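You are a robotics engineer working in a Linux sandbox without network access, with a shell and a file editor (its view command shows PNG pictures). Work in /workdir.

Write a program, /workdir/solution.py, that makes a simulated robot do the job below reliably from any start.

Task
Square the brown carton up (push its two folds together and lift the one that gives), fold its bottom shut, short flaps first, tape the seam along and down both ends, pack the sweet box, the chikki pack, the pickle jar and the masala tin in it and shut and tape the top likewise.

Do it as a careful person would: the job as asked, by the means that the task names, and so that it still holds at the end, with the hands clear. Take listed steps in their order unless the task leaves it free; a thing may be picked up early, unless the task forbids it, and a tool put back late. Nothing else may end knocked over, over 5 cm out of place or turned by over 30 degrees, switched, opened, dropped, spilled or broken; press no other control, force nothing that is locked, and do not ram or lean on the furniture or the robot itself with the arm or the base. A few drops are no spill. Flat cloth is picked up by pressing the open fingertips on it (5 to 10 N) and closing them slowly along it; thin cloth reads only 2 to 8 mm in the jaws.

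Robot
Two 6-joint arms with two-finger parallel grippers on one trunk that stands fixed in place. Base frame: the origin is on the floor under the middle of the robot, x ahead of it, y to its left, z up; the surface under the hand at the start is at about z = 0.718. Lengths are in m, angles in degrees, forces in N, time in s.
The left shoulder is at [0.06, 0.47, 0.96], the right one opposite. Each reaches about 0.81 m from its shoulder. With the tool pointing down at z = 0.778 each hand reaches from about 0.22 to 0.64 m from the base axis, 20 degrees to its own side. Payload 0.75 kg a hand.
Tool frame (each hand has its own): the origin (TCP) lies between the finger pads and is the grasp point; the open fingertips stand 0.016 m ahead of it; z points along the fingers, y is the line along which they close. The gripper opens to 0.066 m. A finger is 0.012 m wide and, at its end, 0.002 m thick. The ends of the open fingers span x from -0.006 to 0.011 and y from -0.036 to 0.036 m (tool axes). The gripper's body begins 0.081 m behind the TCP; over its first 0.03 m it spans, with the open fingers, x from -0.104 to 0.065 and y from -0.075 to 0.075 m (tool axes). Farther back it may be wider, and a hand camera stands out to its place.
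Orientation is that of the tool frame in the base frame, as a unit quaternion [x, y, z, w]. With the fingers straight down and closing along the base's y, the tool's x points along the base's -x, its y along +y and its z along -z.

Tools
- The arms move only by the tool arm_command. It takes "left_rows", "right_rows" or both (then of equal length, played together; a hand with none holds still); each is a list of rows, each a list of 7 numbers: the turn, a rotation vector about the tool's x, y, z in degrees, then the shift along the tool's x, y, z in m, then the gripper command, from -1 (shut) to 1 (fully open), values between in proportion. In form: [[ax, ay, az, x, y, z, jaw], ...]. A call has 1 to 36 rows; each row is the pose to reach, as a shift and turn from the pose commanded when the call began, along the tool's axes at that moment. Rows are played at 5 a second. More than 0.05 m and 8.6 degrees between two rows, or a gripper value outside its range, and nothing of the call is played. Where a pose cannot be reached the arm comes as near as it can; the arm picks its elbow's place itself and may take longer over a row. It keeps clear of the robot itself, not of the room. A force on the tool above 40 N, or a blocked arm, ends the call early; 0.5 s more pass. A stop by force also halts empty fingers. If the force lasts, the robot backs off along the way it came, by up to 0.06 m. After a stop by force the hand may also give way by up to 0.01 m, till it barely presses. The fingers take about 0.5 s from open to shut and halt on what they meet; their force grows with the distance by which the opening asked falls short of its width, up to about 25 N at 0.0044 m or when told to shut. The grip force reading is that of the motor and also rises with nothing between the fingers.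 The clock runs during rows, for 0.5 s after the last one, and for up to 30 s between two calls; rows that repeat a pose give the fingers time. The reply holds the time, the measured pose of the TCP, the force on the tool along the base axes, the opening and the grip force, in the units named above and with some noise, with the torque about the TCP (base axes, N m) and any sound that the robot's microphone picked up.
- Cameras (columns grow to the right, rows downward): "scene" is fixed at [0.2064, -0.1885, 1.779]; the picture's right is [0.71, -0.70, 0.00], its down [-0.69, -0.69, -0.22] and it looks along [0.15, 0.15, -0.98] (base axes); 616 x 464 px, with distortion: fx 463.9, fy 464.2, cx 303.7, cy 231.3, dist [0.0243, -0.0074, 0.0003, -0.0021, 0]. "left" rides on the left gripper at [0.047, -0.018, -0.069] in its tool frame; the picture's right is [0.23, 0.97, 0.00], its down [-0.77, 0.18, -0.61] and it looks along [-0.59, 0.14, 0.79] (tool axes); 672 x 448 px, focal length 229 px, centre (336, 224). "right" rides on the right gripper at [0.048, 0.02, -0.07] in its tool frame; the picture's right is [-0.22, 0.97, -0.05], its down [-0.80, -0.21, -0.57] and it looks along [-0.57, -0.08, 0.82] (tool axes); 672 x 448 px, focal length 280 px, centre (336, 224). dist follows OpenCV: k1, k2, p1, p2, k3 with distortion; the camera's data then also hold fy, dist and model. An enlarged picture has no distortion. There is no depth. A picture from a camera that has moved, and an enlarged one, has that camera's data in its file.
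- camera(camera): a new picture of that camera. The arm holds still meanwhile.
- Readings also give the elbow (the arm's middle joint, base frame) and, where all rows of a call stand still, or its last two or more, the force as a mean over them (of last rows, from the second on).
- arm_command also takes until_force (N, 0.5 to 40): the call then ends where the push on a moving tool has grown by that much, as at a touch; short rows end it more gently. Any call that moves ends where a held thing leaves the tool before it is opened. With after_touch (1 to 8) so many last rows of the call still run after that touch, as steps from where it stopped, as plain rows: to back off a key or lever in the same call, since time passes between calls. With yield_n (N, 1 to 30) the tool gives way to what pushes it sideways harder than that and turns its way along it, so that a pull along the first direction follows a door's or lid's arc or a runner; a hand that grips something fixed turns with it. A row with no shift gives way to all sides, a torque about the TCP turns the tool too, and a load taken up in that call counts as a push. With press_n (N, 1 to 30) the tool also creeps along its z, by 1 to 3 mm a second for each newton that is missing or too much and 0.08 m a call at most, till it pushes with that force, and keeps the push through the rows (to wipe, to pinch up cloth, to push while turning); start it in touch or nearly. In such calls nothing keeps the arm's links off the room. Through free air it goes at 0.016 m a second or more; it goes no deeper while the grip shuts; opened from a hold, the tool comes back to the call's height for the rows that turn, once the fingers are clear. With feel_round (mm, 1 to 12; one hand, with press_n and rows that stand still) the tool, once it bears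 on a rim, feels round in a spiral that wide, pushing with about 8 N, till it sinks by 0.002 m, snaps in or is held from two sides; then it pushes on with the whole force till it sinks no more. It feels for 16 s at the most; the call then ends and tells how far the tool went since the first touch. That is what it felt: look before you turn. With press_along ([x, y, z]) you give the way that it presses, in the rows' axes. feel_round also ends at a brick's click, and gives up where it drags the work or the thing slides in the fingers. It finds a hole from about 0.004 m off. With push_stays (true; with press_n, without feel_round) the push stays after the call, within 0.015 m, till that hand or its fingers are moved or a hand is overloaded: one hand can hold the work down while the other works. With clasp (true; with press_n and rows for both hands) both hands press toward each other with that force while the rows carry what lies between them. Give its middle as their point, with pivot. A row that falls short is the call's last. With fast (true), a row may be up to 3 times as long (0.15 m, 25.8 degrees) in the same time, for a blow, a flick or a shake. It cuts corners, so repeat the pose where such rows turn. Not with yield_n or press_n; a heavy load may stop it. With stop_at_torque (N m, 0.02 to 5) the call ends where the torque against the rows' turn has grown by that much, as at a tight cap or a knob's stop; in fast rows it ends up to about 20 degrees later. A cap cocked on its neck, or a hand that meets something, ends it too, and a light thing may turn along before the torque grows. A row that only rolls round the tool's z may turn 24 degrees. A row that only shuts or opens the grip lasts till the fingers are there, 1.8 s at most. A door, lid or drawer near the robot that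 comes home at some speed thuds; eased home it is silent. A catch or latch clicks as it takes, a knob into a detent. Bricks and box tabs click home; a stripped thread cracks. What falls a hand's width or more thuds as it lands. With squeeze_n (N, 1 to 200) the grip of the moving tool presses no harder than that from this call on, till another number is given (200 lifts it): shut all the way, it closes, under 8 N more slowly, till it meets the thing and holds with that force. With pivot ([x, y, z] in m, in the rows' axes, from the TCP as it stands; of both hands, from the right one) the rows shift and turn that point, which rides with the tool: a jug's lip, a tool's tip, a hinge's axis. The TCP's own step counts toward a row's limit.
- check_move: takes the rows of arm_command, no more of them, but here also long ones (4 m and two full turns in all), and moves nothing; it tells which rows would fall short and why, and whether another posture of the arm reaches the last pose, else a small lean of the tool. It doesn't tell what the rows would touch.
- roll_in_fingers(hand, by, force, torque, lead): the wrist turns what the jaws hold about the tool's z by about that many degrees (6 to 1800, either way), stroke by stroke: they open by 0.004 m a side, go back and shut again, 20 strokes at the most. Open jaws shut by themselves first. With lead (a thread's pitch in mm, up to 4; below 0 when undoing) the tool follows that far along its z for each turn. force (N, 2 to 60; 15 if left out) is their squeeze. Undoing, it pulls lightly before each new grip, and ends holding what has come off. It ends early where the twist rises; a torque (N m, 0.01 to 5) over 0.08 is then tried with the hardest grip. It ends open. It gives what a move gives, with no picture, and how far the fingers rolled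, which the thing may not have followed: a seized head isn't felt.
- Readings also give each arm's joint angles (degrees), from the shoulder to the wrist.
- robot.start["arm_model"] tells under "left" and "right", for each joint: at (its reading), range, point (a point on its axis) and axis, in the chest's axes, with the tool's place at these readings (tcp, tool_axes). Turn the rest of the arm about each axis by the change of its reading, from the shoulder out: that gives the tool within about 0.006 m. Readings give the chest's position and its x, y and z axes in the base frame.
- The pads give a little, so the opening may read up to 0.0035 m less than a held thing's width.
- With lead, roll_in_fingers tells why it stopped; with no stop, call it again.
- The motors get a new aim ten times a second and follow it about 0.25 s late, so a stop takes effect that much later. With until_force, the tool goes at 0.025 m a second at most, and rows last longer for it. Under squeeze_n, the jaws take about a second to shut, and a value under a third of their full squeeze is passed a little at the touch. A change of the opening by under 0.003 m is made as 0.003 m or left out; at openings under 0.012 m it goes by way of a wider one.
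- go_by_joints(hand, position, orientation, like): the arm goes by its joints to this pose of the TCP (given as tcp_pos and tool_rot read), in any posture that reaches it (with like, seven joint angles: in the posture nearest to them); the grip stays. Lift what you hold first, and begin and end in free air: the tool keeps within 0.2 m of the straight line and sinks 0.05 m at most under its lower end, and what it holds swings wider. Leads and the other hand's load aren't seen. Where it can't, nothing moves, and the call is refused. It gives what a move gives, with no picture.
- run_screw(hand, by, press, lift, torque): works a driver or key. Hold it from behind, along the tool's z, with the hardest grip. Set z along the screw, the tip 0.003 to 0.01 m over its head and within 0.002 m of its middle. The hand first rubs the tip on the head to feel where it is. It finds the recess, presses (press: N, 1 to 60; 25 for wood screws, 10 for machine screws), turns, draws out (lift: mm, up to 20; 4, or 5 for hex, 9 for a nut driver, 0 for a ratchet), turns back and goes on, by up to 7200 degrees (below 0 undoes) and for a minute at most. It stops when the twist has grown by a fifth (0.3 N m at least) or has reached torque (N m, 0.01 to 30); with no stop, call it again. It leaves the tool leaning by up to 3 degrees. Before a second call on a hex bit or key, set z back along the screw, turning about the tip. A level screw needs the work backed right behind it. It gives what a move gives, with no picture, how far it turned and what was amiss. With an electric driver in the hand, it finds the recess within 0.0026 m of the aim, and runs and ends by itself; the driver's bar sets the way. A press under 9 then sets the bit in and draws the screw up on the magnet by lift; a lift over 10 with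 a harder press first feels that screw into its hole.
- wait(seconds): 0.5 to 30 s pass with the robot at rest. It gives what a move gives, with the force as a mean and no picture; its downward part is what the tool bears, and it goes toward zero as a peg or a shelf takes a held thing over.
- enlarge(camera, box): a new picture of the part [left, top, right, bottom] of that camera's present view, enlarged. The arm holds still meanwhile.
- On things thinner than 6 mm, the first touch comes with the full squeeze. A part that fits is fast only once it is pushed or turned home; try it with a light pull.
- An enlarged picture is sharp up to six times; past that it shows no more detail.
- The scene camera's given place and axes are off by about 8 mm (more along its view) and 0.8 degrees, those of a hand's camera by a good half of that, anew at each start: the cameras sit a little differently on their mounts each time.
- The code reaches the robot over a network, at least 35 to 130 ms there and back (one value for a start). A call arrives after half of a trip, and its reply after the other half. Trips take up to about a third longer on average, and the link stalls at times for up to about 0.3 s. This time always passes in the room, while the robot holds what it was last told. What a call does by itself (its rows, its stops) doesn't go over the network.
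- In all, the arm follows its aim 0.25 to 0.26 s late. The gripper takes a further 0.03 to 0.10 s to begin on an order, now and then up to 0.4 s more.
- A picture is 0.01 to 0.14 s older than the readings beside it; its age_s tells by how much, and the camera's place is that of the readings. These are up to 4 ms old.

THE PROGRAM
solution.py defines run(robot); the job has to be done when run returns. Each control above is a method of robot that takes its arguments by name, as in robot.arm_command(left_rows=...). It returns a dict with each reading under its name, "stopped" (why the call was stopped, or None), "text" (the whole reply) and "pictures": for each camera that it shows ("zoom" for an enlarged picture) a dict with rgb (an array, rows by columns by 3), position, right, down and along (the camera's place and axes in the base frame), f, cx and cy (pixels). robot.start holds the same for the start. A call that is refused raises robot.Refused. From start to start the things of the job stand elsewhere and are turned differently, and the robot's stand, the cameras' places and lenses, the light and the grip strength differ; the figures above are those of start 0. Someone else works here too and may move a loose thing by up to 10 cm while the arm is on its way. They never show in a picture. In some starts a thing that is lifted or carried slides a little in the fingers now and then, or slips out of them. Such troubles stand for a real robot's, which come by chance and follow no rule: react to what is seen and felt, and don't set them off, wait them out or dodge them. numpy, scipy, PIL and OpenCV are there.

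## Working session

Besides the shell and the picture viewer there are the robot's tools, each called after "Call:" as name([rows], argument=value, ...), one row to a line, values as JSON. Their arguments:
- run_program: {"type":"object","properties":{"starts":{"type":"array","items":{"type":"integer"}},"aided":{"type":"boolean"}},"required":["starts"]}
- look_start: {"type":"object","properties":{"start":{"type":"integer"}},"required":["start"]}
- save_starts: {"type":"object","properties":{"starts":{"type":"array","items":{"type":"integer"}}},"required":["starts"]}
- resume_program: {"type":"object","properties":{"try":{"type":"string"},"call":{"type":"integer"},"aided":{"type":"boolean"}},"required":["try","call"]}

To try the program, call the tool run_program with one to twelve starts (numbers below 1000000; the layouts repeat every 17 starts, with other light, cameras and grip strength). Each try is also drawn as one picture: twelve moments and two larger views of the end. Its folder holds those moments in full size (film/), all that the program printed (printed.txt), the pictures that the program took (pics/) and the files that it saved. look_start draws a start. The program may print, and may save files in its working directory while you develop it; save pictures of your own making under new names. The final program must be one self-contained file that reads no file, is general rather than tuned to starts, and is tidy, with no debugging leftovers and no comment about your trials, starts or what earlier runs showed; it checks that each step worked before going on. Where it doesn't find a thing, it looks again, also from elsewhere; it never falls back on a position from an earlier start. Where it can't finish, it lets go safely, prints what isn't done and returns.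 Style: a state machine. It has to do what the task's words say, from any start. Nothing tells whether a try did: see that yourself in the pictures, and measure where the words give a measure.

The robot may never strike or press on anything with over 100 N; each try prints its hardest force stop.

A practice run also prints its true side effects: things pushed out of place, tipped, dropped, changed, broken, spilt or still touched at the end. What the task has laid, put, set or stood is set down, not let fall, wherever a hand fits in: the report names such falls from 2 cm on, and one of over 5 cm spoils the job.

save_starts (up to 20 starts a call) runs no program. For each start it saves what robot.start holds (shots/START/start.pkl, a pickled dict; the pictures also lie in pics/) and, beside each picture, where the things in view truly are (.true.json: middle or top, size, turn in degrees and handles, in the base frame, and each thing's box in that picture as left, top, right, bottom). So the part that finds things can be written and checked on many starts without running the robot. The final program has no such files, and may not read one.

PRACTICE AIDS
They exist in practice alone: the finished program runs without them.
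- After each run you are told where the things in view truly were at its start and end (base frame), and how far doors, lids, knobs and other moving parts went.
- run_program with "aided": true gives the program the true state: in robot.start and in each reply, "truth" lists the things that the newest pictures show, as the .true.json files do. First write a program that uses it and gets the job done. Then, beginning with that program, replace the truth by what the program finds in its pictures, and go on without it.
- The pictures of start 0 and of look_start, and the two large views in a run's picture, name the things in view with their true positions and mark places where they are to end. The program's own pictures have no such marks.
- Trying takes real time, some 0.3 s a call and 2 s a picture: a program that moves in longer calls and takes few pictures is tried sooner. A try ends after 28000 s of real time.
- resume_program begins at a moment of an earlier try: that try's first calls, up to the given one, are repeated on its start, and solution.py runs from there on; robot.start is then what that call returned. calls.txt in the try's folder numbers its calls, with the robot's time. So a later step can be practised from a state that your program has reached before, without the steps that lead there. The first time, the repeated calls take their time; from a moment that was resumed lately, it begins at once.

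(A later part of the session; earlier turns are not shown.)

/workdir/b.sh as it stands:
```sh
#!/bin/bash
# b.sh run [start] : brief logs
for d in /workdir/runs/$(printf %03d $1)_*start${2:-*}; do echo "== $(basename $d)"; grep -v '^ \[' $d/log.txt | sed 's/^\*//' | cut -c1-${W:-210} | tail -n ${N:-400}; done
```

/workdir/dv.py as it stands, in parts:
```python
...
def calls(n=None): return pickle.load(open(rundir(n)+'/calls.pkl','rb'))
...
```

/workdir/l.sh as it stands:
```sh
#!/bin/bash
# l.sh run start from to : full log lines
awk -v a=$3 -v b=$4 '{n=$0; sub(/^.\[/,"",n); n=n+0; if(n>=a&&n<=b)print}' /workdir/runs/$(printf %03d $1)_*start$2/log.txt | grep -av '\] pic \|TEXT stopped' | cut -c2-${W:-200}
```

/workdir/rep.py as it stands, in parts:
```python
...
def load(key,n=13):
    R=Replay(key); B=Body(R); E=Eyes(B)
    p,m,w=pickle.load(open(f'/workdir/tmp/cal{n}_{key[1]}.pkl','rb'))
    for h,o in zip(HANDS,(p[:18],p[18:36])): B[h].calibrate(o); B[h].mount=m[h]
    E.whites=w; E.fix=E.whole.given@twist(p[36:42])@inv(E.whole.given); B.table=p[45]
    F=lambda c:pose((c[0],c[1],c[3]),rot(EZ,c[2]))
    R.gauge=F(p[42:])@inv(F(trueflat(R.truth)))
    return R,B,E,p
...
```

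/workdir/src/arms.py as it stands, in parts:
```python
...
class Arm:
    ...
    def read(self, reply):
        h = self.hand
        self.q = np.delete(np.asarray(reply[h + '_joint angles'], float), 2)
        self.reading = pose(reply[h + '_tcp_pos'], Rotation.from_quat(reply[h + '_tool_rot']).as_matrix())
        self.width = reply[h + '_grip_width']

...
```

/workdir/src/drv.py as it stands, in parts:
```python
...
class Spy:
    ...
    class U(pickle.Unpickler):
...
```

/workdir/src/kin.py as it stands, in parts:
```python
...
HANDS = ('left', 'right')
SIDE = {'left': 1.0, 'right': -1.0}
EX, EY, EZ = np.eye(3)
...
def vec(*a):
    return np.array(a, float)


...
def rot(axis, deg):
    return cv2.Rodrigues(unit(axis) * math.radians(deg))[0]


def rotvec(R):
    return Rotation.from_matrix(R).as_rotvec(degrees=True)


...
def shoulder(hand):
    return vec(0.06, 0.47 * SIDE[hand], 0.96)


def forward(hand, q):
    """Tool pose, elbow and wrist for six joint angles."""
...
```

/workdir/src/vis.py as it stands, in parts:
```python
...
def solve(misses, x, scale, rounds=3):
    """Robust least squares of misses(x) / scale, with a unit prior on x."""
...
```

```bash
cd /workdir && cat sim.py; cat dv.py; W=170 ./b.sh 67 6 | tail -75
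```

```text
"""kinematic dry run of the job on the 17 layouts, with stubbed perception"""
import sys,pickle,time,traceback,io,contextlib
for _p in ('kin','vis','arms','eyes','job'): exec(compile(open(f'/workdir/src/{_p}.py').read(),f'/workdir/src/{_p}.py','exec'))
np.set_printoptions(precision=3,suppress=True,linewidth=200); cv2.setNumThreads(1)
LAY=pickle.load(open('/workdir/tmp/layouts.pkl','rb'))
class Refused(Exception): pass
class Fake:
    Refused=Refused
    def __init__(s,n): s.start=pickle.load(open(f'/workdir/shots/{LAY[n]["start"]}/start.pkl','rb'))
def reach(hand,T): return round(float(np.linalg.norm(T[:3,3]-T[:3,2]*0.2-shoulder(hand))),3)
BAD=[]; _f=Arm.follow
def _follow(s,poses,q):
    r=_f(s,poses,q)
    if r is None:
        k=next(k for k in range(len(poses)) if _f(s,poses[:k+1],q) is None); p=_f(s,poses[:k],q)
        BAD[:]=[(k,len(poses),(p[-1] if p else q).round().tolist())]
    return r
def simulate(n,seed=None,first=None,hook=None,lay=None,noise=1.0,last=None):
    Arm.follow=_f; L=lay or LAY[n]; rng=np.random.default_rng(seed); k=0 if seed is None else noise
    J=Job(Fake(n)); B,E,N=J.body,J.eyes,J.bench; out=[]; cur=['']; T=[0]; tight={}
    B.table=L['flat'][3]+k*rng.uniform(-0.003,0.003); E.inside=L['inside']; B.things={'leaflet':[L['leaflet']]}
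    for h in HANDS:
        B[h].calibrate(rng.normal(0,1,18)*ARM_SPREAD*(k>0)); B[h].goal=B[h].q=REST; B[h].sure=True; B[h].reading=forward(h,REST)[0]
    J.expect(Carton(L['flat'][:3],2.1))
    for g,(F,half) in L['goods'].items(): N.halves[g]=half; N.note(g,F)
    N.note(GUN,L['G']); target=[None]
    def play(paths,**o):
        T[0]+=len(next(iter(paths.values())))*0.2+0.6; B.sounds+='rip snap '
        for i in range(len(next(iter(paths.values())))):
            for h,p in paths.items(): B[h].goal=p[i]
            for h,p in paths.items():
                q=p[i]; balls=B[h].balls(q); t=tight.setdefault((cur[0],h),[999]*6); o_=B[HANDS[h=='left']]
                t[:]=np.minimum(t,[round(slack(q))+0.1*(1+np.minimum(q-JOINT_LO,JOINT_HI-q).argmin()),q[2],abs(q[4]) if not trav[0] else 99,1000*box_gap(balls,PLATFORM),1000*box_gap(balls,L['leaflet']),1000*ball_gap(balls,o_.balls(o_.goal))])
                if hook: hook(J,cur[0],h,balls,trav[0])
        for h,p in paths.items():
            a=B[h]; a.q=p[-1]; a.reading=forward(h,a.q)[0]
            a.width=(a.jaw+1)/2*OPEN or (0.021 if target[0]==GUN else 2*N.halves[target[0]][1] if target[0] else 0.006)
    trav=[0]; tr=B.travel
    def travel(*a,**kw):
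        trav[0]=1
        try: return tr(*a,**kw)
        except Trouble:
            if a[1].ndim==2: out.append('  '+' '.join(str(reach(a[0],P)) for P in [a[1],*(a[2] if len(a)>2 else [])]))
            raise
        finally: trav[0]=0
    B.by_joints=lambda h,q:play({h:[q]}); B.travel=travel; B.play=play; B.rest=lambda t=0:None
    E.shot=lambda c:None; E.zoom=lambda *a:None; E.find_held=lambda h,p,c,hold:hold@twist(k*rng.normal(0,1,6)*(0.001,0,0.001,0.3,1,0.3)*(cur[0]!='tape' or rng.random()<0.3))
    def fc(views,c,free):
        if free>3 and not hasattr(c,'seen') or free>3 and np.abs(c.seen-c.place).max()>1e-6:
            c.state=c.state.copy(); c.state[:3]+=k*rng.uniform(-1,1,3)*(0.008,0.008,3); c.seen=c.place.copy()
    E.find_carton=fc; E.calibrate=lambda v,f:f; J.look_round=lambda c:{'left':[],'right':[]}
    N.spot=lambda name,*v:True
    for nm in ('tape_is_on','is_packed'):
        if hasattr(J,nm): setattr(J,nm,lambda *a:True)
    rf=N.reach_for
    def reach_for(name,hand,hold,*a):
        target[0]=name
        if cur[0] not in('take_gun','pack') : out.append(f'{name[0]}{hand[0].upper()}{90-math.degrees(math.asin(-hold[2,2])):.0f}')
        return rf(name,hand,hold,*a)
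    N.reach_for=reach_for
    state=J.clear_table
    if first: state=first(J)
    while state and state.__name__!=last:
        cur[0]=state.__name__+('2' if state.__name__ in('tape','fold_longs') and J.carton.rim==ON_BOTTOM else ''); t0=time.time()
        if not N.load: target[0]=None
        Arm.follow=_f if cur[0] in('clear_table','slide_flat') else _follow
        J.visits[state.__name__]+=1
        if J.visits[state.__name__]>12: out.append('LOOP '+cur[0]); break
        try: state=state()
        except Trouble as e:
            out.append(str(BAD[-1:])); out.append(f'TROUBLE {cur[0]}: {e} '+str([f.lineno for f in traceback.extract_tb(e.__traceback__) if 'job' in f.filename])); break
        if time.time()-t0>8: out.append(f'[{cur[0]} {time.time()-t0:.0f}s]')
    return J,out,tight,T[0]
def one(a):
    J,out,tight,T=simulate(*a); return f'{a} {T:.0f}s drags {J.visits["slide_flat"]-1} pack {J.visits["pack"]} '+' '.join(out),tight
if __name__=='__main__':
    from multiprocessing import Pool
    ns=eval(sys.argv[1]); seed=int(sys.argv[2]) if len(sys.argv)>2 else None; W={}
    for s,t in Pool(2).imap(one,[(n,None if seed is None else seed+n) for n in ns]):
        print(s,flush=True)
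        for k,v in t.items(): W[k]=np.minimum(W.get(k,v),v)
    print('slack elbow |q5| platform leaflet arm')
    for k,v in W.items():
        if (v<(6,28,8,8,10,5)).any(): print(k,v.round(1))
import sys,json,glob,pickle,os
sys.path.insert(0,'/workdir/src')
from kin import *
exec(open('/workdir/src/vis.py').read())
from PIL import Image
np.set_printoptions(precision=4,suppress=True,linewidth=200)
def rundir(n=None):
    if isinstance(n,tuple): return glob.glob(f'/workdir/runs/{n[0]:03d}_*start{n[1]}')[0]
    return sorted(glob.glob('/workdir/runs/*'),key=lambda s:int(os.path.basename(s).split('_')[0]))[-1] if n is None else glob.glob(f'/workdir/runs/{n:03d}_*')[0]
def loadpic(f):
    f=f.rsplit('.',1)[0]
    p={k:(np.array(v) if isinstance(v,list) else v) for k,v in json.load(open(f+'.json')).items()}
    p['rgb']=np.array(Image.open(f+'.png').convert('RGB')); return p
def campose(p):
    R=np.column_stack([p['right'],p['down'],p['along']]);U,_,V=np.linalg.svd(R)
    return pose(p['position'],U@V)
def proj(p,X,C=None):
    c=apply(inv(campose(p) if C is None else C),X); x=c[...,0]/c[...,2]; y=c[...,1]/c[...,2]
    if 'dist' in p:
        k1,k2,p1,p2,k3=p['dist']; r=x*x+y*y; g=1+k1*r+k2*r*r+k3*r**3
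        x,y=x*g+2*p1*x*y+p2*(r+2*x*x),y*g+p1*(r+2*y*y)+2*p2*x*y
    return np.stack([p['cx']+p['f']*x,p['cy']+p.get('fy',p['f'])*y],-1)
def back(p,uv,z):
    C=campose(p); d=C[:3,:3]@vec((uv[0]-p['cx'])/p['f'],(uv[1]-p['cy'])/p['f'],1)
    return C[:3,3]+d*(z-C[2,3])/d[2]
def ortho(p,o,ex,ey,xr,yr,res=0.0005,grid=0.01,gamma=1.0):
    xs=np.arange(xr[0],xr[1],res); ys=np.arange(yr[1],yr[0],-res)
    X=o+xs[None,:,None]*ex+ys[:,None,None]*ey
    uv=proj(p,X).astype(np.float32)
    im=cv2.remap(p['rgb'],uv[...,0],uv[...,1],cv2.INTER_CUBIC)
    im=(255*(im/255.)**gamma).astype(np.uint8)
    if grid:
        ov=im.copy()
        for k in range(int(np.ceil(xr[0]/grid)),int(xr[1]/grid)+1):
            c=int(round((k*grid-xr[0])/res)); cv2.line(ov,(c,0),(c,im.shape[0]),(255,255,0) if k%5==0 else (0,255,255),1)
        for k in range(int(np.ceil(yr[0]/grid)),int(yr[1]/grid)+1):
            c=int(round((yr[1]-k*grid)/res)); cv2.line(ov,(0,c),(im.shape[1],c),(255,255,0) if k%5==0 else (0,255,255),1)
        im=cv2.addWeighted(im,0.75,ov,0.25,0)
        for k in range(int(np.ceil(xr[0]/grid)),int(xr[1]/grid)+1):
            if k%5==0: cv2.putText(im,f'{k*grid*1000:.0f}',(int((k*grid-xr[0])/res)+2,12),0,0.4,(255,255,0))
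        for k in range(int(np.ceil(yr[0]/grid)),int(yr[1]/grid)+1):
            if k%5==0: cv2.putText(im,f'{k*grid*1000:.0f}',(2,int((yr[1]-k*grid)/res)-2),0,0.4,(255,255,0))
    return im
def save(ims,f='/workdir/tmp/a.png',cols=None):
    if isinstance(ims,np.ndarray): ims=[ims]
    cols=cols or len(ims); w=max(i.shape[1] for i in ims); h=max(i.shape[0] for i in ims)
    M=np.zeros((h*((len(ims)+cols-1)//cols),w*cols,3),np.uint8)
    for k,i in enumerate(ims): M[k//cols*h:k//cols*h+i.shape[0],k%cols*w:k%cols*w+i.shape[1]]=i if i.ndim==3 else i[...,None]
    Image.fromarray(M).save(f)
def pics(n=None,kind=''):
    return sorted(glob.glob(rundir(n)+f'/pics/*{kind}.png'),key=lambda s:int(os.path.basename(s).split('_')[0]))
def calls(n=None): return pickle.load(open(rundir(n)+'/calls.pkl','rb'))
def toolof(r,h): return pose(r[h+'_tcp_pos'],Rotation.from_quat(r[h+'_tool_rot']).as_matrix())

def overlay(view,parts,edges=None,col=(0,255,0)):
    im=np.clip(view.rgb,0,255).astype(np.uint8).copy()
    for p in outline(view,parts,view.pose,2)[2]: im[int(round(p[1])),int(round(p[0]))]=col
    if edges is not None:
        for p in edges[2]:
            cv2.circle(im,(int(round(p[0])),int(round(p[1]))),1,(255,0,255),-1)
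    return im
def alltruth(s):
    T={}
    for c in ['scene','left','right']:
        for t in json.load(open(f'/workdir/shots/{s}/pics/000_{c}.true.json'))['things']: T[t['name']]=t
    return T

FLATNAMES={'brown carton':0,'brown carton right wall':1,'brown carton back wall':2,'brown carton left wall':3,'brown carton front top flap':4,'brown carton right top flap':5,'brown carton back top flap':6,'brown carton left top flap':7,'brown carton front bottom flap':8,'brown carton right bottom flap':9,'brown carton back bottom flap':10,'brown carton left bottom flap':11}
def trueflat(T):
    flat=carton_parts(2.1)
    return optimize.least_squares(lambda p:np.concatenate([apply(lying(*p),flat[i].mean(0))-T[n]['centre'] for n,i in FLATNAMES.items() if n in T]),[0.45,0,-90,0.71]).x
[317] #20 take_gun t=580
[317]   reach tape gun right (318 -633) tilt 44
[320]   spot p93 tape gun (-5 2 0) -1
[325] #21 tape t=596
[330]   held p95 tape gun s0.75 (2 0 4) [-0.4 -4.8  0.1] err (0 1 -5) (-1 -2 0)
[332]   held p96 tape gun s0.77 (0 0 -0) [-0.3  0.2 -0.1] err (-0 -2 0) (0 -2 0)
[343]   held p97 tape gun s0.80 (-6 -0 -4) [0.4 3.7 0.1] err (-2 -4 9) (-1 -2 0)
[350]   held p98 tape gun s0.78 (0 -0 0) [ 0.3 -0.6 -0.1] err (-1 -2 -0) (-1 -2 0)
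[361]   held p99 tape gun s0.86 (0 0 -1) [ 0.6 -1.3 -0.1] err (-0 -1 1) (-0 -1 0)
[375]   held p100 tape gun s0.89 (-4 -0 -5) [ 1.1 -0.1  1.3] err (-5 2 2) (1 1 -0)
[384] HEARD snap
[391]   held p101 tape gun s0.83 (1 1 0) [ 1.   0.1 -2.9] err (-7 1 1) (-6 1 0)
[396] #22 check_tape t=702
[401]   see12 p102 (381 -93) [-15  93  89  90  83  88  -1   2   3   0] s0.94 err(-0 -2 -0) max6 | BBF=90 FBF=90 LBF=95 LW=88 RBF=95
[401] #23 turn_over t=713
[403]   spot p105 pickle jar (6 -1 -1) 5
[403]   spot p105 masala tin (4 -3 -2) 33
[407]   see12 p106 (381 -93) [-15  93  86  90  82  88  -1   2   3   0] s0.95 err(-1 -2 -0) max6 | BBF=90 FBF=90 LBF=95 LW=88 RBF=95
[420] #24 spread_longs t=761
[426]   see8 p110 (400 20) [-20  88   3   0   0   2] s0.94 err(2 -0 0) max4 | BBF=90? FBF=90? LBF=92? LW=87? RBF=94
[442] #25 spread_longs t=801
[447]   see8 p114 (399 20) [-20  87 -78   0 -79   8] s0.94 err(2 -0 0) max7 | BBF=90? BTF=-78 FBF=90? FTF=-77 LBF=92? LW=87? RBF=92
[447] #26 pack t=811
[449]   spot p117 pickle jar (6 -1 -1) 5
[449]   spot p117 masala tin (4 -3 -2) 33
[453]   see8 p118 (399 20) [-20  87 -78   0 -79   8] s0.94 err(2 -0 0) max7 | BBF=90? BTF=-78 FBF=90? FTF=-77 LBF=92? LW=87? RBF=92
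[453]   reach sweet box left (370 259) tilt 0
[455]   spot p121 sweet box (5 -0 -1) 0
[462]   held p122 sweet box s1.00 (1 -0 2) [ 0.3 -0.7  0.6] err (1 -2 -1) (1 -2 1)
[470] #27 pack t=851
[472]   spot p124 pickle jar (6 -1 -1) 5
[472]   spot p124 masala tin (6 -3 -2) 33
[477]   see8 p125 (399 20) [-20  87 -78   0 -79   7] s0.94 err(2 -0 0) max7 | BBF=90? BTF=-78 FBF=90? FTF=-77 LBF=92? LW=87? RBF=90
[477]   reach chikki pack left (565 221) tilt 0
[479]   spot p128 chikki pack (5 -3 -2) 0
[487]   held p129 chikki pack s1.00 (-1 -0 1) [ 0.3 -1.3  0.5] err (1 -4 -1) (1 -3 -0)
[496] #28 pack t=894
[498]   spot p131 pickle jar (6 -1 -1) 5
[498]   spot p131 masala tin (6 -3 -2) 33
[503]   see8 p132 (398 21) [-21  87 -78  -1 -79   8] s0.94 err(2 -1 0) max7 | BBF=90? BTF=-78 FBF=90? FTF=-77 LBF=90? LW=87? RBF=90
[503]   reach pickle jar left (479 298) tilt 10
[505]   spot p135 pickle jar (6 -2 -1) 5
[513]   held p136 pickle jar s0.93 (0 -0 1) [ 0.1  0.6 -0. ] err (1 -1 -1) (1 -1 0)
[523] #29 pack t=936
[525]   spot p138 masala tin (6 -3 -2) 33
[530]   see8 p139 (398 21) [-21  87 -78  -1 -79   9] s0.95 err(2 -1 0) max8 | BBF=90? BTF=-78 FBF=90? FTF=-77 LBF=90? LW=87? RBF=90
[530]   reach masala tin left (623 288) tilt 10
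[532]   spot p142 masala tin (7 -5 -2) 33
[548] #30 pack t=978
[548] #31 fold_top_shorts t=978
[553]   see8 p144 (398 21) [-21  87 -78  -1 -79   9] s0.94 err(2 -1 0) max8 | BBF=90? BTF=-78 FBF=90? FTF=-77 LBF=90? LW=87? RBF=90
[569] #32 fold_longs t=1009
[574]   see8 p148 (397 21) [-21  87 -78  96 -79  95] s0.97 err(2 -1 0) max3 | BBF=90? BTF=-78 FBF=90? FTF=-77 LBF=90? LTF=94 LW=87? RBF=90 RTF=94
[599]   see8 p152 (397 23) [-20  88  90 104  94  95] s0.86 err(2 2 0) max7 | BBF=90 BTF=90 FBF=90 FTF=90 LBF=90 LTF=94 LW=87 RBF=90 RTF=94
[599] #33 take_gun t=1057
[599]   reach tape gun right (317 -632) tilt 44
[602]   spot p155 tape gun (-5 2 0) 0
[607] #34 tape t=1073
[612]   held p157 tape gun s0.81 (3 1 4) [-1.2 -4.3 -0.2] err (2 2 -6) (1 -2 -1)
[613] TEXT stopped in row 2 (right hand): the force on the tool passed its limit at 40 N (the readings are from after the stop); the commanded pose is now the measured on
[613] !! tape: a move was stopped: stopped in row 2 (right hand): the force on the tool passed its limit at 40 N (the readings are from after the stop); the commanded pos
[616] TEXT stopped in row 4 (right hand): the force on the tool passed its limit at 40 N (the readings are from after the stop); the commanded pose is now the measured on
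[616] !! letting go: a move was stopped: stopped in row 4 (right hand): the force on the tool passed its limit at 40 N (the readings are from after the stop); the command
[618] TEXT stopped in row 4 (right hand): the force on the tool passed its limit at 40 N (the readings are from after the stop); the commanded pose is now the measured on
[618] !! letting go: a move was stopped: stopped in row 4 (right hand): the force on the tool passed its limit at 40 N (the readings are from after the stop); the command
[620] TEXT stopped in row 3 (right hand): the force on the tool passed its limit at 40 N (the readings are from after the stop); the commanded pose is now the measured on
[620] !! letting go: a move was stopped: stopped in row 3 (right hand): the force on the tool passed its limit at 40 N (the readings are from after the stop); the command
[620] #35 fold_longs t=1099
[623] TEXT stopped in row 3 (right hand): the force on the tool passed its limit at 40 N (the readings are from after the stop); the commanded pose is now the measured on
[623] !! fold_longs: a move was stopped: stopped in row 3 (right hand): the force on the tool passed its limit at 40 N (the readings are from after the stop); the command
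[626] TEXT stopped in row 5 (right hand): the force on the tool passed its limit at 40 N (the readings are from after the stop); the commanded pose is now the measured on
[626] !! letting go: a move was stopped: stopped in row 5 (right hand): the force on the tool passed its limit at 40 N (the readings are from after the stop); the command
[630]   held p158 tape gun s0.84 (0 -0 0) [ 1.  -1.6 -0.1] err (-7 0 0) (-6 -0 1)
[634] #36 fold_longs t=1126
[634] undone 2
```

```bash
cd /workdir && export OMP_NUM_THREADS=1 OPENBLAS_NUM_THREADS=1 && cat > tmp/fr.py <<'E'
exec(open('/workdir/dv.py').read())
def jac(h,q):
    T=forward(h,q)[0]; J=[]
    for i in range(6):
        d=np.zeros(6); d[i]=0.01; U=forward(h,q+d)[0]
        J.append(np.r_[(U-T)[:3,3],np.radians(rotvec(U[:3,:3]@T[:3,:3].T))]/np.radians(0.01))
    return np.array(J).T
if __name__=='__main__':
  for d in sorted(glob.glob('/workdir/runs/06[3-7]_*')):
    try: C=pickle.load(open(d+'/calls.pkl','rb'))
    except Exception as e: continue
    for h in HANDS:
        R=[]
        for n,kw,r in C:
            if h+'_wrist_force' not in r or not (h+'_rows' in kw or kw.get('hand')==h): continue
            q=np.delete(np.array(r[h+'_joint angles']),2); w=np.r_[r[h+'_wrist_force'],r[h+'_ft_torque']]
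            T,e,wr=forward(h,q); out=rot(EZ,-SIDE[h]*q[0])@EX
            lever=out@(e-shoulder(h)+0.65*(wr-e)+0.06*T[:3,2])
            R.append(np.r_[jac(h,q).T@w,lever,out@(wr-e),np.linalg.norm(w[:3]),q[2]])
        R=np.array(R)
        big=R[R[:,6]>0.33]
        print(os.path.basename(d)[:3],d.split('start')[-1],h[0],len(R),'p90',np.percentile(np.abs(R[:,:6]),90,0).round(2),'max',np.abs(R[:,:3]).max(0).round(2),'Fmax',R[:,8].max().round(), R[R[:,8].argmax(),9].round())
E
python3 tmp/fr.py
```

```text
063 13 l 23 p90 [2.34 4.24 3.48 0.2  2.97 0.09] max [5.23 5.12 4.77] Fmax 28.0 51.0
063 13 r 20 p90 [2.47 2.46 5.83 0.85 4.46 0.12] max [4.86 2.69 5.99] Fmax 30.0 40.0
063 7 l 22 p90 [1.79 2.13 4.14 0.59 3.14 0.08] max [3.22 2.6  4.19] Fmax 20.0 60.0
063 7 r 19 p90 [1.94 1.74 5.32 0.74 3.32 0.07] max [2.09 2.61 5.94] Fmax 29.0 44.0
064 0 l 22 p90 [2.35 2.26 5.14 0.47 4.4  0.1 ] max [4.12 2.82 6.14] Fmax 30.0 41.0
064 0 r 18 p90 [1.66 2.08 5.78 0.53 4.08 0.07] max [2.95 2.58 6.31] Fmax 31.0 38.0
064 1 l 22 p90 [2.01 2.62 5.79 0.72 5.37 0.12] max [4.81 4.39 6.36] Fmax 32.0 35.0
064 1 r 19 p90 [1.41 2.57 4.9  0.52 3.67 0.08] max [1.69 3.33 5.89] Fmax 29.0 36.0
064 10 l 22 p90 [2.12 3.62 6.55 0.45 5.09 0.1 ] max [4.41 5.36 7.83] Fmax 34.0 32.0
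064 10 r 19 p90 [1.83 2.12 4.93 0.61 3.45 0.08] max [2.57 2.27 5.37] Fmax 29.0 37.0
064 11 l 22 p90 [1.93 3.87 5.88 0.65 4.62 0.09] max [3.99 4.89 7.62] Fmax 34.0 33.0
064 11 r 19 p90 [1.57 3.19 5.03 0.76 3.78 0.08] max [2.61 3.39 6.54] Fmax 31.0 30.0
064 12 l 22 p90 [1.92 2.47 5.16 0.63 3.61 0.09] max [5.17 4.39 6.02] Fmax 28.0 37.0
064 12 r 19 p90 [1.82 2.08 5.65 0.75 3.57 0.07] max [2.71 3.2  5.91] Fmax 31.0 31.0
064 25 l 22 p90 [2.45 3.83 5.98 0.36 5.4  0.09] max [4.51 4.07 6.26] Fmax 34.0 38.0
064 25 r 18 p90 [1.86 2.24 4.61 0.85 3.1  0.07] max [1.95 3.21 5.53] Fmax 29.0 33.0
064 3 l 22 p90 [2.41 2.58 4.95 0.45 4.27 0.13] max [3.84 3.13 5.61] Fmax 32.0 34.0
064 3 r 19 p90 [1.12 2.16 4.99 0.52 2.82 0.06] max [1.36 2.84 5.26] Fmax 20.0 66.0
064 36 l 23 p90 [1.96 3.64 4.47 0.65 3.39 0.09] max [2.13 3.89 6.3 ] Fmax 30.0 33.0
064 36 r 19 p90 [1.6  2.96 5.55 0.63 4.06 0.11] max [1.94 3.4  6.14] Fmax 29.0 36.0
064 4 l 22 p90 [2.34 3.67 5.44 0.71 5.43 0.11] max [5.14 4.45 6.8 ] Fmax 32.0 33.0
064 4 r 18 p90 [1.7  2.15 5.58 0.61 4.04 0.08] max [2.74 3.31 6.94] Fmax 31.0 46.0
064 5 l 22 p90 [3.33 3.   5.52 0.74 5.27 0.09] max [4.04 4.65 7.33] Fmax 32.0 35.0
064 5 r 18 p90 [1.72 1.55 4.74 0.68 3.51 0.09] max [2.2  2.36 5.56] Fmax 25.0 48.0
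064 6 l 23 p90 [2.61 3.54 4.92 0.58 4.52 0.1 ] max [4.81 4.24 6.34] Fmax 28.0 34.0
064 6 r 18 p90 [1.19 1.77 4.25 0.58 2.85 0.09] max [1.46 2.3  5.02] Fmax 19.0 71.0
064 9 l 22 p90 [1.84 2.68 4.68 0.62 3.37 0.12] max [3.62 3.02 5.63] Fmax 29.0 36.0
064 9 r 19 p90 [1.52 1.98 4.84 0.57 3.25 0.08] max [2.03 2.35 5.25] Fmax 28.0 37.0
065 14 l 22 p90 [2.45 2.86 5.24 0.65 4.99 0.12] max [4.09 3.11 6.16] Fmax 31.0 36.0
065 14 r 19 p90 [1.24 1.83 4.47 0.37 2.59 0.05] max [2.12 2.54 5.03] Fmax 19.0 66.0
065 15 l 24 p90 [3.47 3.6  6.04 0.65 5.16 0.09] max [3.98 5.18 6.63] Fmax 33.0 33.0
065 15 r 19 p90 [1.45 2.15 4.76 0.62 3.06 0.08] max [1.7  2.94 5.66] Fmax 22.0 62.0
065 16 l 22 p90 [2.01 3.9  4.98 0.52 4.06 0.07] max [3.56 4.23 5.99] Fmax 30.0 32.0
065 16 r 20 p90 [2.05 2.05 4.96 0.43 4.38 0.08] max [2.76 2.7  5.56] Fmax 26.0 35.0
066 0 l 87 p90 [2.21 4.29 5.58 0.66 4.17 0.09] max [3.24 5.68 7.02] Fmax 30.0 37.0
066 0 r 58 p90 [2.9  3.1  5.15 0.75 3.51 0.08] max [5.52 7.72 6.06] Fmax 30.0 37.0
066 12 l 117 p90 [1.82 4.07 5.43 0.66 4.08 0.1 ] max [4.89 5.45 6.9 ] Fmax 30.0 42.0
066 12 r 64 p90 [3.24 3.78 5.87 0.88 3.94 0.11] max [5.65 9.91 6.78] Fmax 31.0 35.0
066 2 l 101 p90 [1.89 3.66 5.36 0.58 3.61 0.09] max [4.6  4.84 6.96] Fmax 28.0 41.0
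066 2 r 70 p90 [2.71 3.32 5.14 0.74 3.48 0.08] max [5.53 7.65 6.25] Fmax 31.0 34.0
066 7 l 87 p90 [2.02 3.86 4.71 0.65 3.52 0.09] max [2.62 5.47 5.87] Fmax 29.0 31.0
066 7 r 68 p90 [3.02 3.52 5.3  0.93 3.57 0.11] max [4.98 6.8  6.14] Fmax 32.0 102.0
067 1 l 118 p90 [1.29 4.1  5.77 0.37 4.42 0.1 ] max [ 4.37 12.07  7.24] Fmax 33.0 33.0
067 1 r 50 p90 [1.81 3.34 4.52 0.71 3.22 0.09] max [4.3  7.02 5.76] Fmax 30.0 97.0
067 10 l 21 p90 [2.03 4.95 4.99 0.53 4.1  0.1 ] max [3.69 6.05 6.3 ] Fmax 33.0 30.0
067 10 r 12 p90 [1.89 2.83 5.14 0.69 4.45 0.09] max [2.56 2.99 5.81] Fmax 28.0 39.0
067 14 l 64 p90 [1.07 3.35 5.09 0.27 3.65 0.09] max [2.79 4.64 7.05] Fmax 31.0 36.0
067 14 r 32 p90 [1.18 3.84 6.03 0.43 4.88 0.07] max [1.61 5.39 6.52] Fmax 30.0 48.0
067 6 l 299 p90 [1.86 4.44 5.17 0.8  3.99 0.11] max [4.98 9.59 6.94] Fmax 33.0 36.0
067 6 r 275 p90 [2.38 4.88 5.44 0.91 3.86 0.21] max [5.47 8.41 7.62] Fmax 31.0 26.0
```

```bash
cd /workdir && W=150 ./l.sh 67 6 607 634; W=150 ./l.sh 67 6 325 345
```

```text
[607] take R(317 -698 69)e(-1 1 -2)w22F(4 -9 -12) C(395 22 771) y160 t90 BBF=90? BTF=90 FBF=90? FTF=90 LBF=90? LTF=94 LW=87 RBF=90? RTF=94 load(315 -
[607] #34 tape t=1073
[609] tape R(506 0 343)e(-1 -0 1)w22F(-15 -15 -10) C(395 22 771) y160 t90 BBF=90? BTF=90 FBF=90? FTF=90 LBF=90? LTF=94 LW=87 RBF=90? RTF=94 load(522 
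[610] roll R(519 -6 298)e(-1 -2 3)w22F(1 2 2) C(395 22 771) y160 t90 BBF=90? BTF=90 FBF=90? FTF=90 LBF=90? LTF=94 LW=87 RBF=90? RTF=94 load(535 -33 2
[611] roll R(562 -22 243)e(-2 -2 0)w22F(-24 -16 -9) C(395 22 771) y160 t90 BBF=90? BTF=90 FBF=90? FTF=90 LBF=90? LTF=94 LW=87 RBF=90? RTF=94 load(573
[612]   held p157 tape gun s0.81 (3 1 4) [-1.2 -4.3 -0.2] err (2 2 -6) (1 -2 -1)
[613] roll R(554 -18 212)e(0 -1 1)w22F(-19 -13 -7) C(395 22 771) y160 t90 BBF=90? BTF=90 FBF=90? FTF=90 LBF=90? LTF=94 LW=87 RBF=90? RTF=94 load(565 
[613] !! tape: a move was stopped: stopped in row 2 (right hand): the force on the tool passed its limit at 40 N (the readings are from after the sto
[614] let_go R(556 -19 260)e(2 -1 -1)w22F(8 5 -12) C(395 22 771) y160 t90 BBF=90? BTF=89 FBF=90? FTF=90 LBF=90? LTF=94 LW=87 RBF=90? RTF=94 load(567 
[615] let_go L(369 20 179)e(4 0 8)w66F(10 -10 -8) C(395 22 771) y160 t90 BBF=90? BTF=35 FBF=90? FTF=31 LBF=90? LTF=94 LW=87 RBF=90? RTF=94 load(567 -
[616] set_down R(565 -38 254)e(-1 -0 -0)w22F(-16 -9 -7) C(395 22 771) y160 t90 BBF=90? BTF=34 FBF=90? FTF=31 LBF=90? LTF=94 LW=87 RBF=90? RTF=94 load
[616] !! letting go: a move was stopped: stopped in row 4 (right hand): the force on the tool passed its limit at 40 N (the readings are from after t
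[617] let_go R(565 -36 330)e(-1 1 25)w22F(-24 -14 -13) C(395 22 771) y160 t90 BBF=90? BTF=34 FBF=90? FTF=31 LBF=90? LTF=94 LW=87 RBF=90? RTF=94 load(
[618] set_down R(579 -64 309)e(-0 0 1)w22F(-25 -12 -12) C(395 22 771) y160 t90 BBF=90? BTF=34 FBF=90? FTF=31 LBF=90? LTF=94 LW=87 RBF=90? RTF=94 load
[618] !! letting go: a move was stopped: stopped in row 4 (right hand): the force on the tool passed its limit at 40 N (the readings are from after t
[620] set_down R(585 -78 285)e(-1 -0 1)w22F(-13 -7 -9) C(395 22 771) y160 t90 BBF=90? BTF=34 FBF=90? FTF=31 LBF=90? LTF=94 LW=87 RBF=90? RTF=94 load(
[620] !! letting go: a move was stopped: stopped in row 3 (right hand): the force on the tool passed its limit at 40 N (the readings are from after t
[620] #35 fold_longs t=1099
[621] inspect L(243 257 348)e(5 0 -4)w66F(6 -5 5) C(395 22 771) y160 t90 BBF=90? BTF=30 FBF=90? FTF=31 LBF=90? LTF=94 LW=87 RBF=90? RTF=94 load(587 -
[623] inspect R(581 -79 273)e(-1 -0 1)w22F(-14 -8 -6) C(395 22 771) y160 t90 BBF=90? BTF=30 FBF=90? FTF=31 LBF=90? LTF=94 LW=87 RBF=90? RTF=94 load(5
[623] !! fold_longs: a move was stopped: stopped in row 3 (right hand): the force on the tool passed its limit at 40 N (the readings are from after t
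[624] let_go R(577 -94 340)e(0 -2 19)w22F(-16 -8 -8) C(395 22 771) y160 t90 BBF=90? BTF=30 FBF=90? FTF=31 LBF=90? LTF=94 LW=87 RBF=90? RTF=94 load(57
[626] set_down R(594 -131 295)e(0 -0 1)w22F(-18 -8 -10) C(395 22 771) y160 t90 BBF=90? BTF=30 FBF=90? FTF=31 LBF=90? LTF=94 LW=87 RBF=90? RTF=94 load
[626] !! letting go: a move was stopped: stopped in row 5 (right hand): the force on the tool passed its limit at 40 N (the readings are from after t
[629] set_down R(320 -698 61)e(-0 -1 1)w22F(1 -2 1) C?(395 22 771) y160 t90 BBF=90? BTF=30 FBF=90? FTF=31 LBF=90? LTF=94 LW=87? RBF=90? RTF=94 load(3
[630]   held p158 tape gun s0.84 (0 -0 0) [ 1.  -1.6 -0.1] err (-7 0 0) (-6 -0 1)
[631] set_down R(319 -698 26)e(-1 -1 1)w22F(-5 8 3) C?(395 22 771) y160 t90 BBF=90? BTF=30 FBF=90? FTF=31 LBF=90? LTF=94 LW=87? RBF=90? RTF=94 load(3
[632] set_down R(320 -699 11)e(-0 -2 3)w22F(-7 10 8) C?(395 22 771) y160 t90 BBF=90? BTF=30 FBF=90? FTF=31 LBF=90? LTF=94 LW=87? RBF=90? RTF=94 load(
[633] release R(321 -699 9)e(1 -2 1)w66F(-4 4 6) C?(395 22 771) y160 t90 BBF=90? BTF=30 FBF=90? FTF=31 LBF=90? LTF=94 LW=87? RBF=90? RTF=94 
[634] set_down R(319 -696 78)e(-1 1 -2)w66F(5 -10 -10) C?(395 22 771) y160 t90 BBF=90? BTF=30 FBF=90? FTF=31 LBF=90? LTF=94 LW=87? RBF=90? RTF=94 
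[634] #36 fold_longs t=1126
[634] undone 2
[325] take R(316 -700 69)e(-1 -0 -2)w22F(5 -10 -14) C(381 -94 845) y-15 t90 BBF=90 FBF=90 LBF=95 LW=87 RBF=95 load(315 -671 87) y66 t1
[325] #21 tape t=596
[327] tape R(491 -106 415)e(-1 -0 -0)w22F(-13 -10 -12) C(381 -94 845) y-15 t90 BBF=90 FBF=90 LBF=95 LW=87 RBF=95 load(511 -131 403) y-31 t84
[328] roll R(506 -109 370)e(-0 -0 2)w22F(-0 -0 2) C(381 -94 845) y-15 t90 BBF=90 FBF=90 LBF=95 LW=87 RBF=95 load(526 -134 356) y-33 t84
[329] roll R(550 -123 317)e(-1 -2 1)w22F(-21 -8 -10) C(381 -94 845) y-15 t90 BBF=90 FBF=90 LBF=95 LW=87 RBF=95 load(564 -146 296) y-81 t83
[330]   held p95 tape gun s0.75 (2 0 4) [-0.4 -4.8  0.1] err (0 1 -5) (-1 -2 0)
[331] roll R(540 -117 306)e(2 -1 -5)w22F(23 12 -1) C(381 -94 845) y-15 t90 BBF=90 FBF=90 LBF=95 LW=87 RBF=95 load(555 -138 284) y-60 t88
[332]   held p96 tape gun s0.77 (0 0 -0) [-0.3  0.2 -0.1] err (-0 -2 0) (0 -2 0)
[333] roll R(538 -117 307)e(1 -1 -5)w22F(-4 -1 -11) C(381 -94 845) y-15 t90 BBF=90 FBF=90 LBF=95 LW=87 RBF=95 load(553 -138 285) y-65 t88
[334] roll R(539 -117 311)e(1 -1 -1)w22F(4 2 -11) C(381 -94 845) y-15 t90 BBF=90 FBF=90 LBF=95 LW=87 RBF=95 load(553 -138 289) y-61 t88
[335] roll R(539 -116 312)e(1 -1 0)w22F(21 10 -2) C(381 -94 845) y-15 t90 BBF=90 FBF=90 LBF=95 LW=87 RBF=95 load(553 -138 290) y-50 t88
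[336] HEARD rip
[336] roll R(526 -110 312)e(-6 4 0)w22F(26 7 -2) C(381 -94 845) y-15 t90 BBF=90 FBF=90 LBF=95 LW=87 RBF=95 load(542 -132 290) y-34 t88
[337] HEARD rip
[337] roll R(521 -108 329)e(-8 5 -4)w23F(8 -1 -12) C(380 -94 845) y-15 t90 BBF=90 FBF=90 LBF=95 LW=87 RBF=95 load(538 -129 307) y-29 t88
[338] HEARD rip
[338] roll R(513 -105 348)e(-7 6 -5)w23F(21 5 -4) C(380 -94 845) y-15 t90 BBF=90 FBF=90 LBF=95 LW=88 RBF=95 load(531 -127 327) y-22 t89
[339] roll R(528 -114 357)e(-2 -0 4)w22F(-19 -9 -11) C(380 -94 845) y-15 t90 BBF=90 FBF=90 LBF=95 LW=88 RBF=95 load(546 -133 334) y15 t94
[340] roll R(503 -107 380)e(-0 -0 -1)w22F(20 10 3) C(380 -94 845) y-15 t90 BBF=90 FBF=90 LBF=95 LW=88 RBF=95 load(523 -127 360) y-2 t93
[341] roll R(485 -102 380)e(-1 0 -2)w22F(19 11 1) C(380 -94 845) y-15 t90 BBF=90 FBF=90 LBF=95 LW=88 RBF=95 load(504 -122 354) y0 t93
[342] roll R(482 -101 378)e(-0 0 2)w22F(19 9 3) C(380 -94 845) y-15 t90 BBF=90 FBF=90 LBF=95 LW=88 RBF=95 load(502 -121 350) y1 t93
[343]   held p97 tape gun s0.80 (-6 -0 -4) [0.4 3.7 0.1] err (-2 -4 9) (-1 -2 0)
[344] roll R(480 -101 384)e(-1 -1 2)w22F(-14 -9 -13) C(380 -94 845) y-15 t90 BBF=90 FBF=90 LBF=95 LW=88 RBF=95 load(500 -123 358) y-16 t90
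[345] roll R(481 -99 383)e(-0 1 -0)w22F(-16 -10 -12) C(380 -94 845) y-15 t90 BBF=90 FBF=90 LBF=95 LW=88 RBF=95 load(501 -122 356) y-18 t89
```

```bash
cd /workdir && export OMP_NUM_THREADS=1 OPENBLAS_NUM_THREADS=1 && cat > tmp/fr2.py <<'E'
exec(open('/workdir/tmp/fr.py').read().split("if __name__")[0])
D=[]
for k,d in enumerate(sorted(glob.glob('/workdir/runs/06[3-7]_*'))):
    try: C=pickle.load(open(d+'/calls.pkl','rb'))
    except Exception as e: continue
    for h in HANDS:
        prev=None
        for i,(n,kw,r) in enumerate(C[:70]):
            if h+'_wrist_force' not in r: continue
            q=np.delete(np.array(r[h+'_joint angles']),2)
            if prev is not None and (h+'_rows' in kw) and np.abs(q-prev)[[0,1,2,4]].min()>4:
                T,e,wr=forward(h,q); out=rot(EZ,-SIDE[h]*q[0])@EX
                D.append((k,h,q,np.sign(q-prev),jac(h,q),np.r_[r[h+'_wrist_force'],r[h+'_ft_torque']],out@(e-shoulder(h)+0.65*(wr-e)+0.06*T[:3,2]),out@(wr-e)))
            prev=q
print(len(D))
def model(p,d,mode):
    k,h,q,s,J,w,l2,l3=d
    tau=-s*(p[:6]+vec(0,p[6]*abs(l2),p[7]*abs(l3),0,0,0))
    if mode==0: A=J[:3]; return np.linalg.solve(A@A.T+p[8]**2*np.eye(3),A@tau)
    if mode==1: A=J[:3,:3]; return np.linalg.solve(A@A.T+p[8]**2*np.eye(3),A@tau[:3])
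    if mode==2: A=J*vec(1,1,1,p[9],p[9],p[9])[:,None]; return np.linalg.solve(A@A.T+p[8]**2*np.eye(6),A@tau)[:3]
for mode in range(3):
    r=optimize.least_squares(lambda p:np.concatenate([model(p,d,mode)-d[5][:3] for d in D]),[0.5,1,2,0.1,0.5,0.05,3,1,0.03,0.1],loss='soft_l1',f_scale=1.5)
    print(mode,r.x.round(3),np.percentile(np.abs(r.fun),[50,75,90,97]).round(1))
E
python3 tmp/fr2.py
```

```text
576
0 [  0.266   1.354  -7.592   0.466  -0.369 844.311   0.934  49.444  -0.094   0.1  ] [ 2.4  4.3  7.3 11. ]
1 [   0.181    0.111    0.087 -177.731  223.702 -167.378    2.771   14.324    0.091    0.1  ] [ 2.3  4.2  6.6 10.1]
2 [ 0.268  1.819  2.123  0.036  0.336  0.028  1.807 -1.01   0.041  0.372] [0.9 1.6 2.5 5.6]
```

```bash
cd /workdir && export OMP_NUM_THREADS=1 OPENBLAS_NUM_THREADS=1 && cat > tmp/fr3.py <<'E'
exec(open('/workdir/tmp/fr2.py').read().split("def model")[0])
def model(p,d):
    k,h,q,s,J,w,l2,l3=d
    tau=-s*(p[:6]+vec(0,p[6]*abs(l2),p[7]*abs(l3),0,0,0))+vec(0,p[10]*l2,p[11]*l3,0,0,0)
    A=J*vec(1,1,1,p[9],p[9],p[9])[:,None]; return np.linalg.solve(A@A.T+p[8]**2*np.eye(6),A@tau)*vec(1,1,1,p[9],p[9],p[9])
W=vec(1,1,1,5,5,5)
r=optimize.least_squares(lambda p:np.concatenate([(model(p,d)-d[5])[:3] for d in D]),[0.3,1.8,2,0.04,0.3,0.03,1,0,0.04,0.4,0,0],loss='cauchy',f_scale=1.5)
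print(r.x.round(3),np.percentile(np.abs(r.fun),[50,75,90,97]).round(1)); P=r.x
for d in D[:6]: print(d[2].round(),d[5],model(P,d).round(2))
for k in sorted({d[0] for d in D}):
    o=[]
    for h in HANDS:
        S=[d for d in D if d[0]==k and d[1]==h]
        o.append(round(np.median([np.linalg.norm(d[5][:3])/np.linalg.norm(model(P,d)[:3]) for d in S]),2))
    print(k,o,end='; ')
print()
C=calls((67,6))
def worst(h,q):
    T,e,wr=forward(h,q); out=rot(EZ,-SIDE[h]*q[0])@EX; J=jac(h,q)
    return max(np.linalg.norm(model(P,(0,h,q,np.array(s),J,0,out@(e-shoulder(h)+0.65*(wr-e)+0.06*T[:3,2]),out@(wr-e)))[:3]) for s in itertools.product((-1,1),repeat=6))
for i in [*range(326,341),*range(608,630)]:
    n,kw,r=C[i-1]
    if 'right_wrist_force' in r:
        q=np.delete(np.array(r['right_joint angles']),2); print(i,n,q.round(),r['right_wrist_force'],r['right_ft_torque'],round(worst('right',q)),bool(r['stopped']),len(kw.get('right_rows',())))
for q3 in (20,25,30,35,40,45,50,55,60,70): print(q3,round(worst('right',vec(-40,85-q3,q3,0,60,0)),1),end='; ')
E
python3 tmp/fr3.py
```

```text
576
[0.266 1.195 1.677 0.056 0.308 0.021 3.904 0.535 0.044 1.054 1.954 0.811] [0.6 1.1 2.  5.6]
[-10. -10.  85.   0. 100.  -0.] [ 3.2  -0.1  -5.2   0.05 -0.31  0.03] [ 1.16 -0.74 -7.55  0.26 -0.14  0.04]
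[ 50.  54.  38.  -2.  43. -69.] [-16.2   20.3   -0.8    0.19   0.3    0.04] [-17.2   21.01  -1.    -2.65  -2.08  -0.21]
[ 74.  48.  62. -82.  38. -82.] [  7.5  -21.5   -6.    -0.11   0.17  -0.28] [  7.44 -21.75  -5.81   0.46  -0.55   2.37]
[ 46.  35.  62. -19.   0.  -6.] [-6.7  17.8   0.3  -0.26 -0.18 -0.07] [ 2.73  0.45 -7.04 -1.06 -0.8  -1.39]
[52. 55. 54. 45. 18. 64.] [-12.7   13.6    5.4   -0.1   -0.29   0.15] [-13.19  14.08   4.91   0.8   -0.94   2.49]
[ 51.  53.  45.  22.  25. 144.] [-17.6   18.4   -0.1   -0.28  -0.13   0.13] [-17.93  19.59  -0.28  -1.67  -1.9    1.9 ]
0 [np.float64(0.95), np.float64(1.03)]; 1 [np.float64(0.89), np.float64(1.09)]; 2 [np.float64(0.99), np.float64(1.05)]; 3 [np.float64(1.04), np.float64(0.99)]; 4 [np.float64(1.12), np.float64(1.0)]; 5 [np.float64(1.1), np.float64(1.04)]; 6 [np.float64(0.98), np.float64(1.03)]; 7 [np.float64(0.99), np.float64(0.99)]; 8 [np.float64(0.98), np.float64(1.04)]; 9 [np.float64(1.0), np.float64(0.96)]; 10 [np.float64(1.03), np.float64(1.09)]; 11 [np.float64(1.07), np.float64(0.99)]; 12 [np.float64(0.92), np.float64(1.0)]; 13 [np.float64(0.95), np.float64(0.97)]; 14 [np.float64(1.0), np.float64(0.96)]; 15 [np.float64(1.03), np.float64(1.02)]; 16 [np.float64(0.94), np.float64(0.9)]; 17 [np.float64(1.06), np.float64(1.02)]; 18 [np.float64(0.97), np.float64(1.05)]; 19 [np.float64(0.92), np.float64(0.98)]; 20 [np.float64(0.93), np.float64(1.09)]; 21 [np.float64(1.03), np.float64(0.99)]; 22 [np.float64(1.09), np.float64(0.98)]; 23 [np.float64(1.01), np.float64(1.0)]; 24 [np.float64(0.91), np.float64(1.0)]; 
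326 arm_command [-17.   9.  88.  25.  64.  -2.] [-2.9, 0.2, -9.8] [0.26, 0.1, 0.12] 17 False 25
327 arm_command [ 36.  11.  70.  13.  52. -49.] [-13.4, -10.0, -11.5] [-0.04, 0.57, 0.09] 21 False 25
328 arm_command [ 33.  15.  74.  20.  49. -54.] [-0.1, -0.2, 2.0] [-0.07, 0.26, 0.04] 20 False 5
329 arm_command [ 25.  30.  59.  34.  63. -57.] [-20.7, -8.1, -9.6] [0.1, -0.25, -0.14] 25 False 7
331 arm_command [ 24.  27.  67.  40.  57. -63.] [22.6, 11.6, -1.1] [-0.12, 0.31, 0.16] 22 False 2
333 arm_command [ 24.  27.  67.  41.  58. -63.] [-4.2, -1.4, -10.9] [0.28, -0.05, -0.25] 22 False 1
334 arm_command [ 24.  26.  67.  40.  58. -62.] [3.8, 1.9, -10.9] [0.04, 0.13, 0.08] 22 False 2
335 arm_command [ 24.  26.  67.  41.  57. -63.] [21.4, 10.2, -1.7] [-0.04, 0.08, 0.03] 22 False 2
336 arm_command [ 25.  25.  69.  42.  57. -62.] [25.5, 7.3, -1.6] [-0.47, -1.03, -0.06] 22 False 2
337 arm_command [ 26.  24.  67.  40.  59. -60.] [7.8, -0.7, -12.2] [0.06, -1.05, -0.25] 22 False 6
338 arm_command [ 27.  22.  68.  38.  58. -58.] [21.1, 5.1, -4.2] [-0.17, -0.56, 0.21] 22 False 6
339 arm_command [ 26.  22.  65.  37.  59. -60.] [-18.7, -8.8, -11.0] [0.3, -0.03, -0.22] 23 False 1
340 arm_command [ 30.  15.  72.  30.  52. -58.] [20.1, 9.9, 2.9] [0.0, 0.5, 0.22] 21 False 4
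608 arm_command [-9. 17. 81. 17. 62.  7.] [-16.3, 2.8, -6.8] [0.16, 0.11, 0.04] 19 False 26
609 arm_command [ 46.  29.  58.  -1.  46. -30.] [-14.7, -14.9, -9.5] [0.03, 0.19, 0.01] 26 False 25
610 arm_command [ 43.  31.  61.   7.  42. -34.] [1.1, 1.9, 2.2] [-0.19, 0.37, 0.04] 25 False 5
611 arm_command [ 34.  45.  45.  27.  55. -43.] [-23.9, -15.8, -8.7] [0.18, -0.17, -0.13] 31 False 7
613 arm_command [ 34.  45.  51.  31.  50. -46.] [-19.0, -12.6, -7.1] [0.34, -0.15, -0.17] 29 True 2
614 arm_command [ 34.  45.  43.  28.  58. -42.] [7.8, 5.3, -11.9] [0.33, -0.09, -0.16] 32 False 6
615 arm_command [ 34.  45.  43.  28.  58. -42.] [8.6, 5.6, -12.8] [0.37, -0.17, -0.13] 32 False 0
616 arm_command [ 32.  45.  43.  28.  59. -40.] [-15.6, -9.1, -6.6] [-0.08, 0.32, 0.16] 32 True 24
617 arm_command [ 33.  46.  26.  26.  70. -34.] [-24.0, -14.1, -12.6] [0.38, -0.16, -0.11] 33 False 5
618 arm_command [ 30.  47.  28.  26.  72. -32.] [-25.4, -12.0, -11.9] [0.29, -0.13, -0.18] 34 True 24
619 go_by_joints [ 30.  47.  27.  26.  72. -32.] [-18.5, -10.2, -12.0] [0.39, -0.13, -0.1] 34 False 0
620 arm_command [ 29.  48.  31.  26.  71. -31.] [-13.1, -6.8, -8.6] [0.28, -0.08, -0.08] 35 True 23
621 arm_command [ 29.  47.  31.  26.  72. -31.] [-21.4, -11.4, -10.1] [0.41, -0.16, -0.13] 35 False 0
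622 go_by_joints [ 29.  47.  31.  26.  72. -31.] [-13.7, -7.1, -10.4] [0.28, -0.25, -0.14] 35 False 0
623 arm_command [ 29.  48.  32.  25.  72. -30.] [-14.2, -8.4, -6.3] [0.08, 0.16, 0.06] 35 True 30
624 arm_command [ 28.  48.  19.  25.  82. -27.] [-16.1, -8.1, -8.5] [0.32, -0.2, -0.08] 24 False 6
625 go_by_joints [ 28.  49.  20.  25.  82. -27.] [1.6, 0.3, 0.9] [0.13, 0.07, 0.04] 25 False 0
626 arm_command [ 24.  49.  25.  25.  82. -24.] [-18.3, -7.6, -10.5] [0.2, -0.31, -0.23] 32 True 22
627 go_by_joints [ 24.  49.  24.  25.  83. -24.] [-8.8, -4.1, -6.8] [0.11, -0.19, -0.07] 30 False 0
628 arm_command [-20.  29.  63.  30.  79.   7.] [1.9, 0.8, 0.3] [-0.23, -0.16, 0.0] 23 False 21
629 arm_command [-63.  40. 101.  40.  74.  28.] [1.1, -2.3, 0.8] [-0.04, 0.04, 0.18] 16 False 21
20 26.5; 25 33.3; 30 35.5; 35 35.0; 40 33.3; 45 31.0; 50 28.7; 55 26.5; 60 24.4; 70 20.9; 
```

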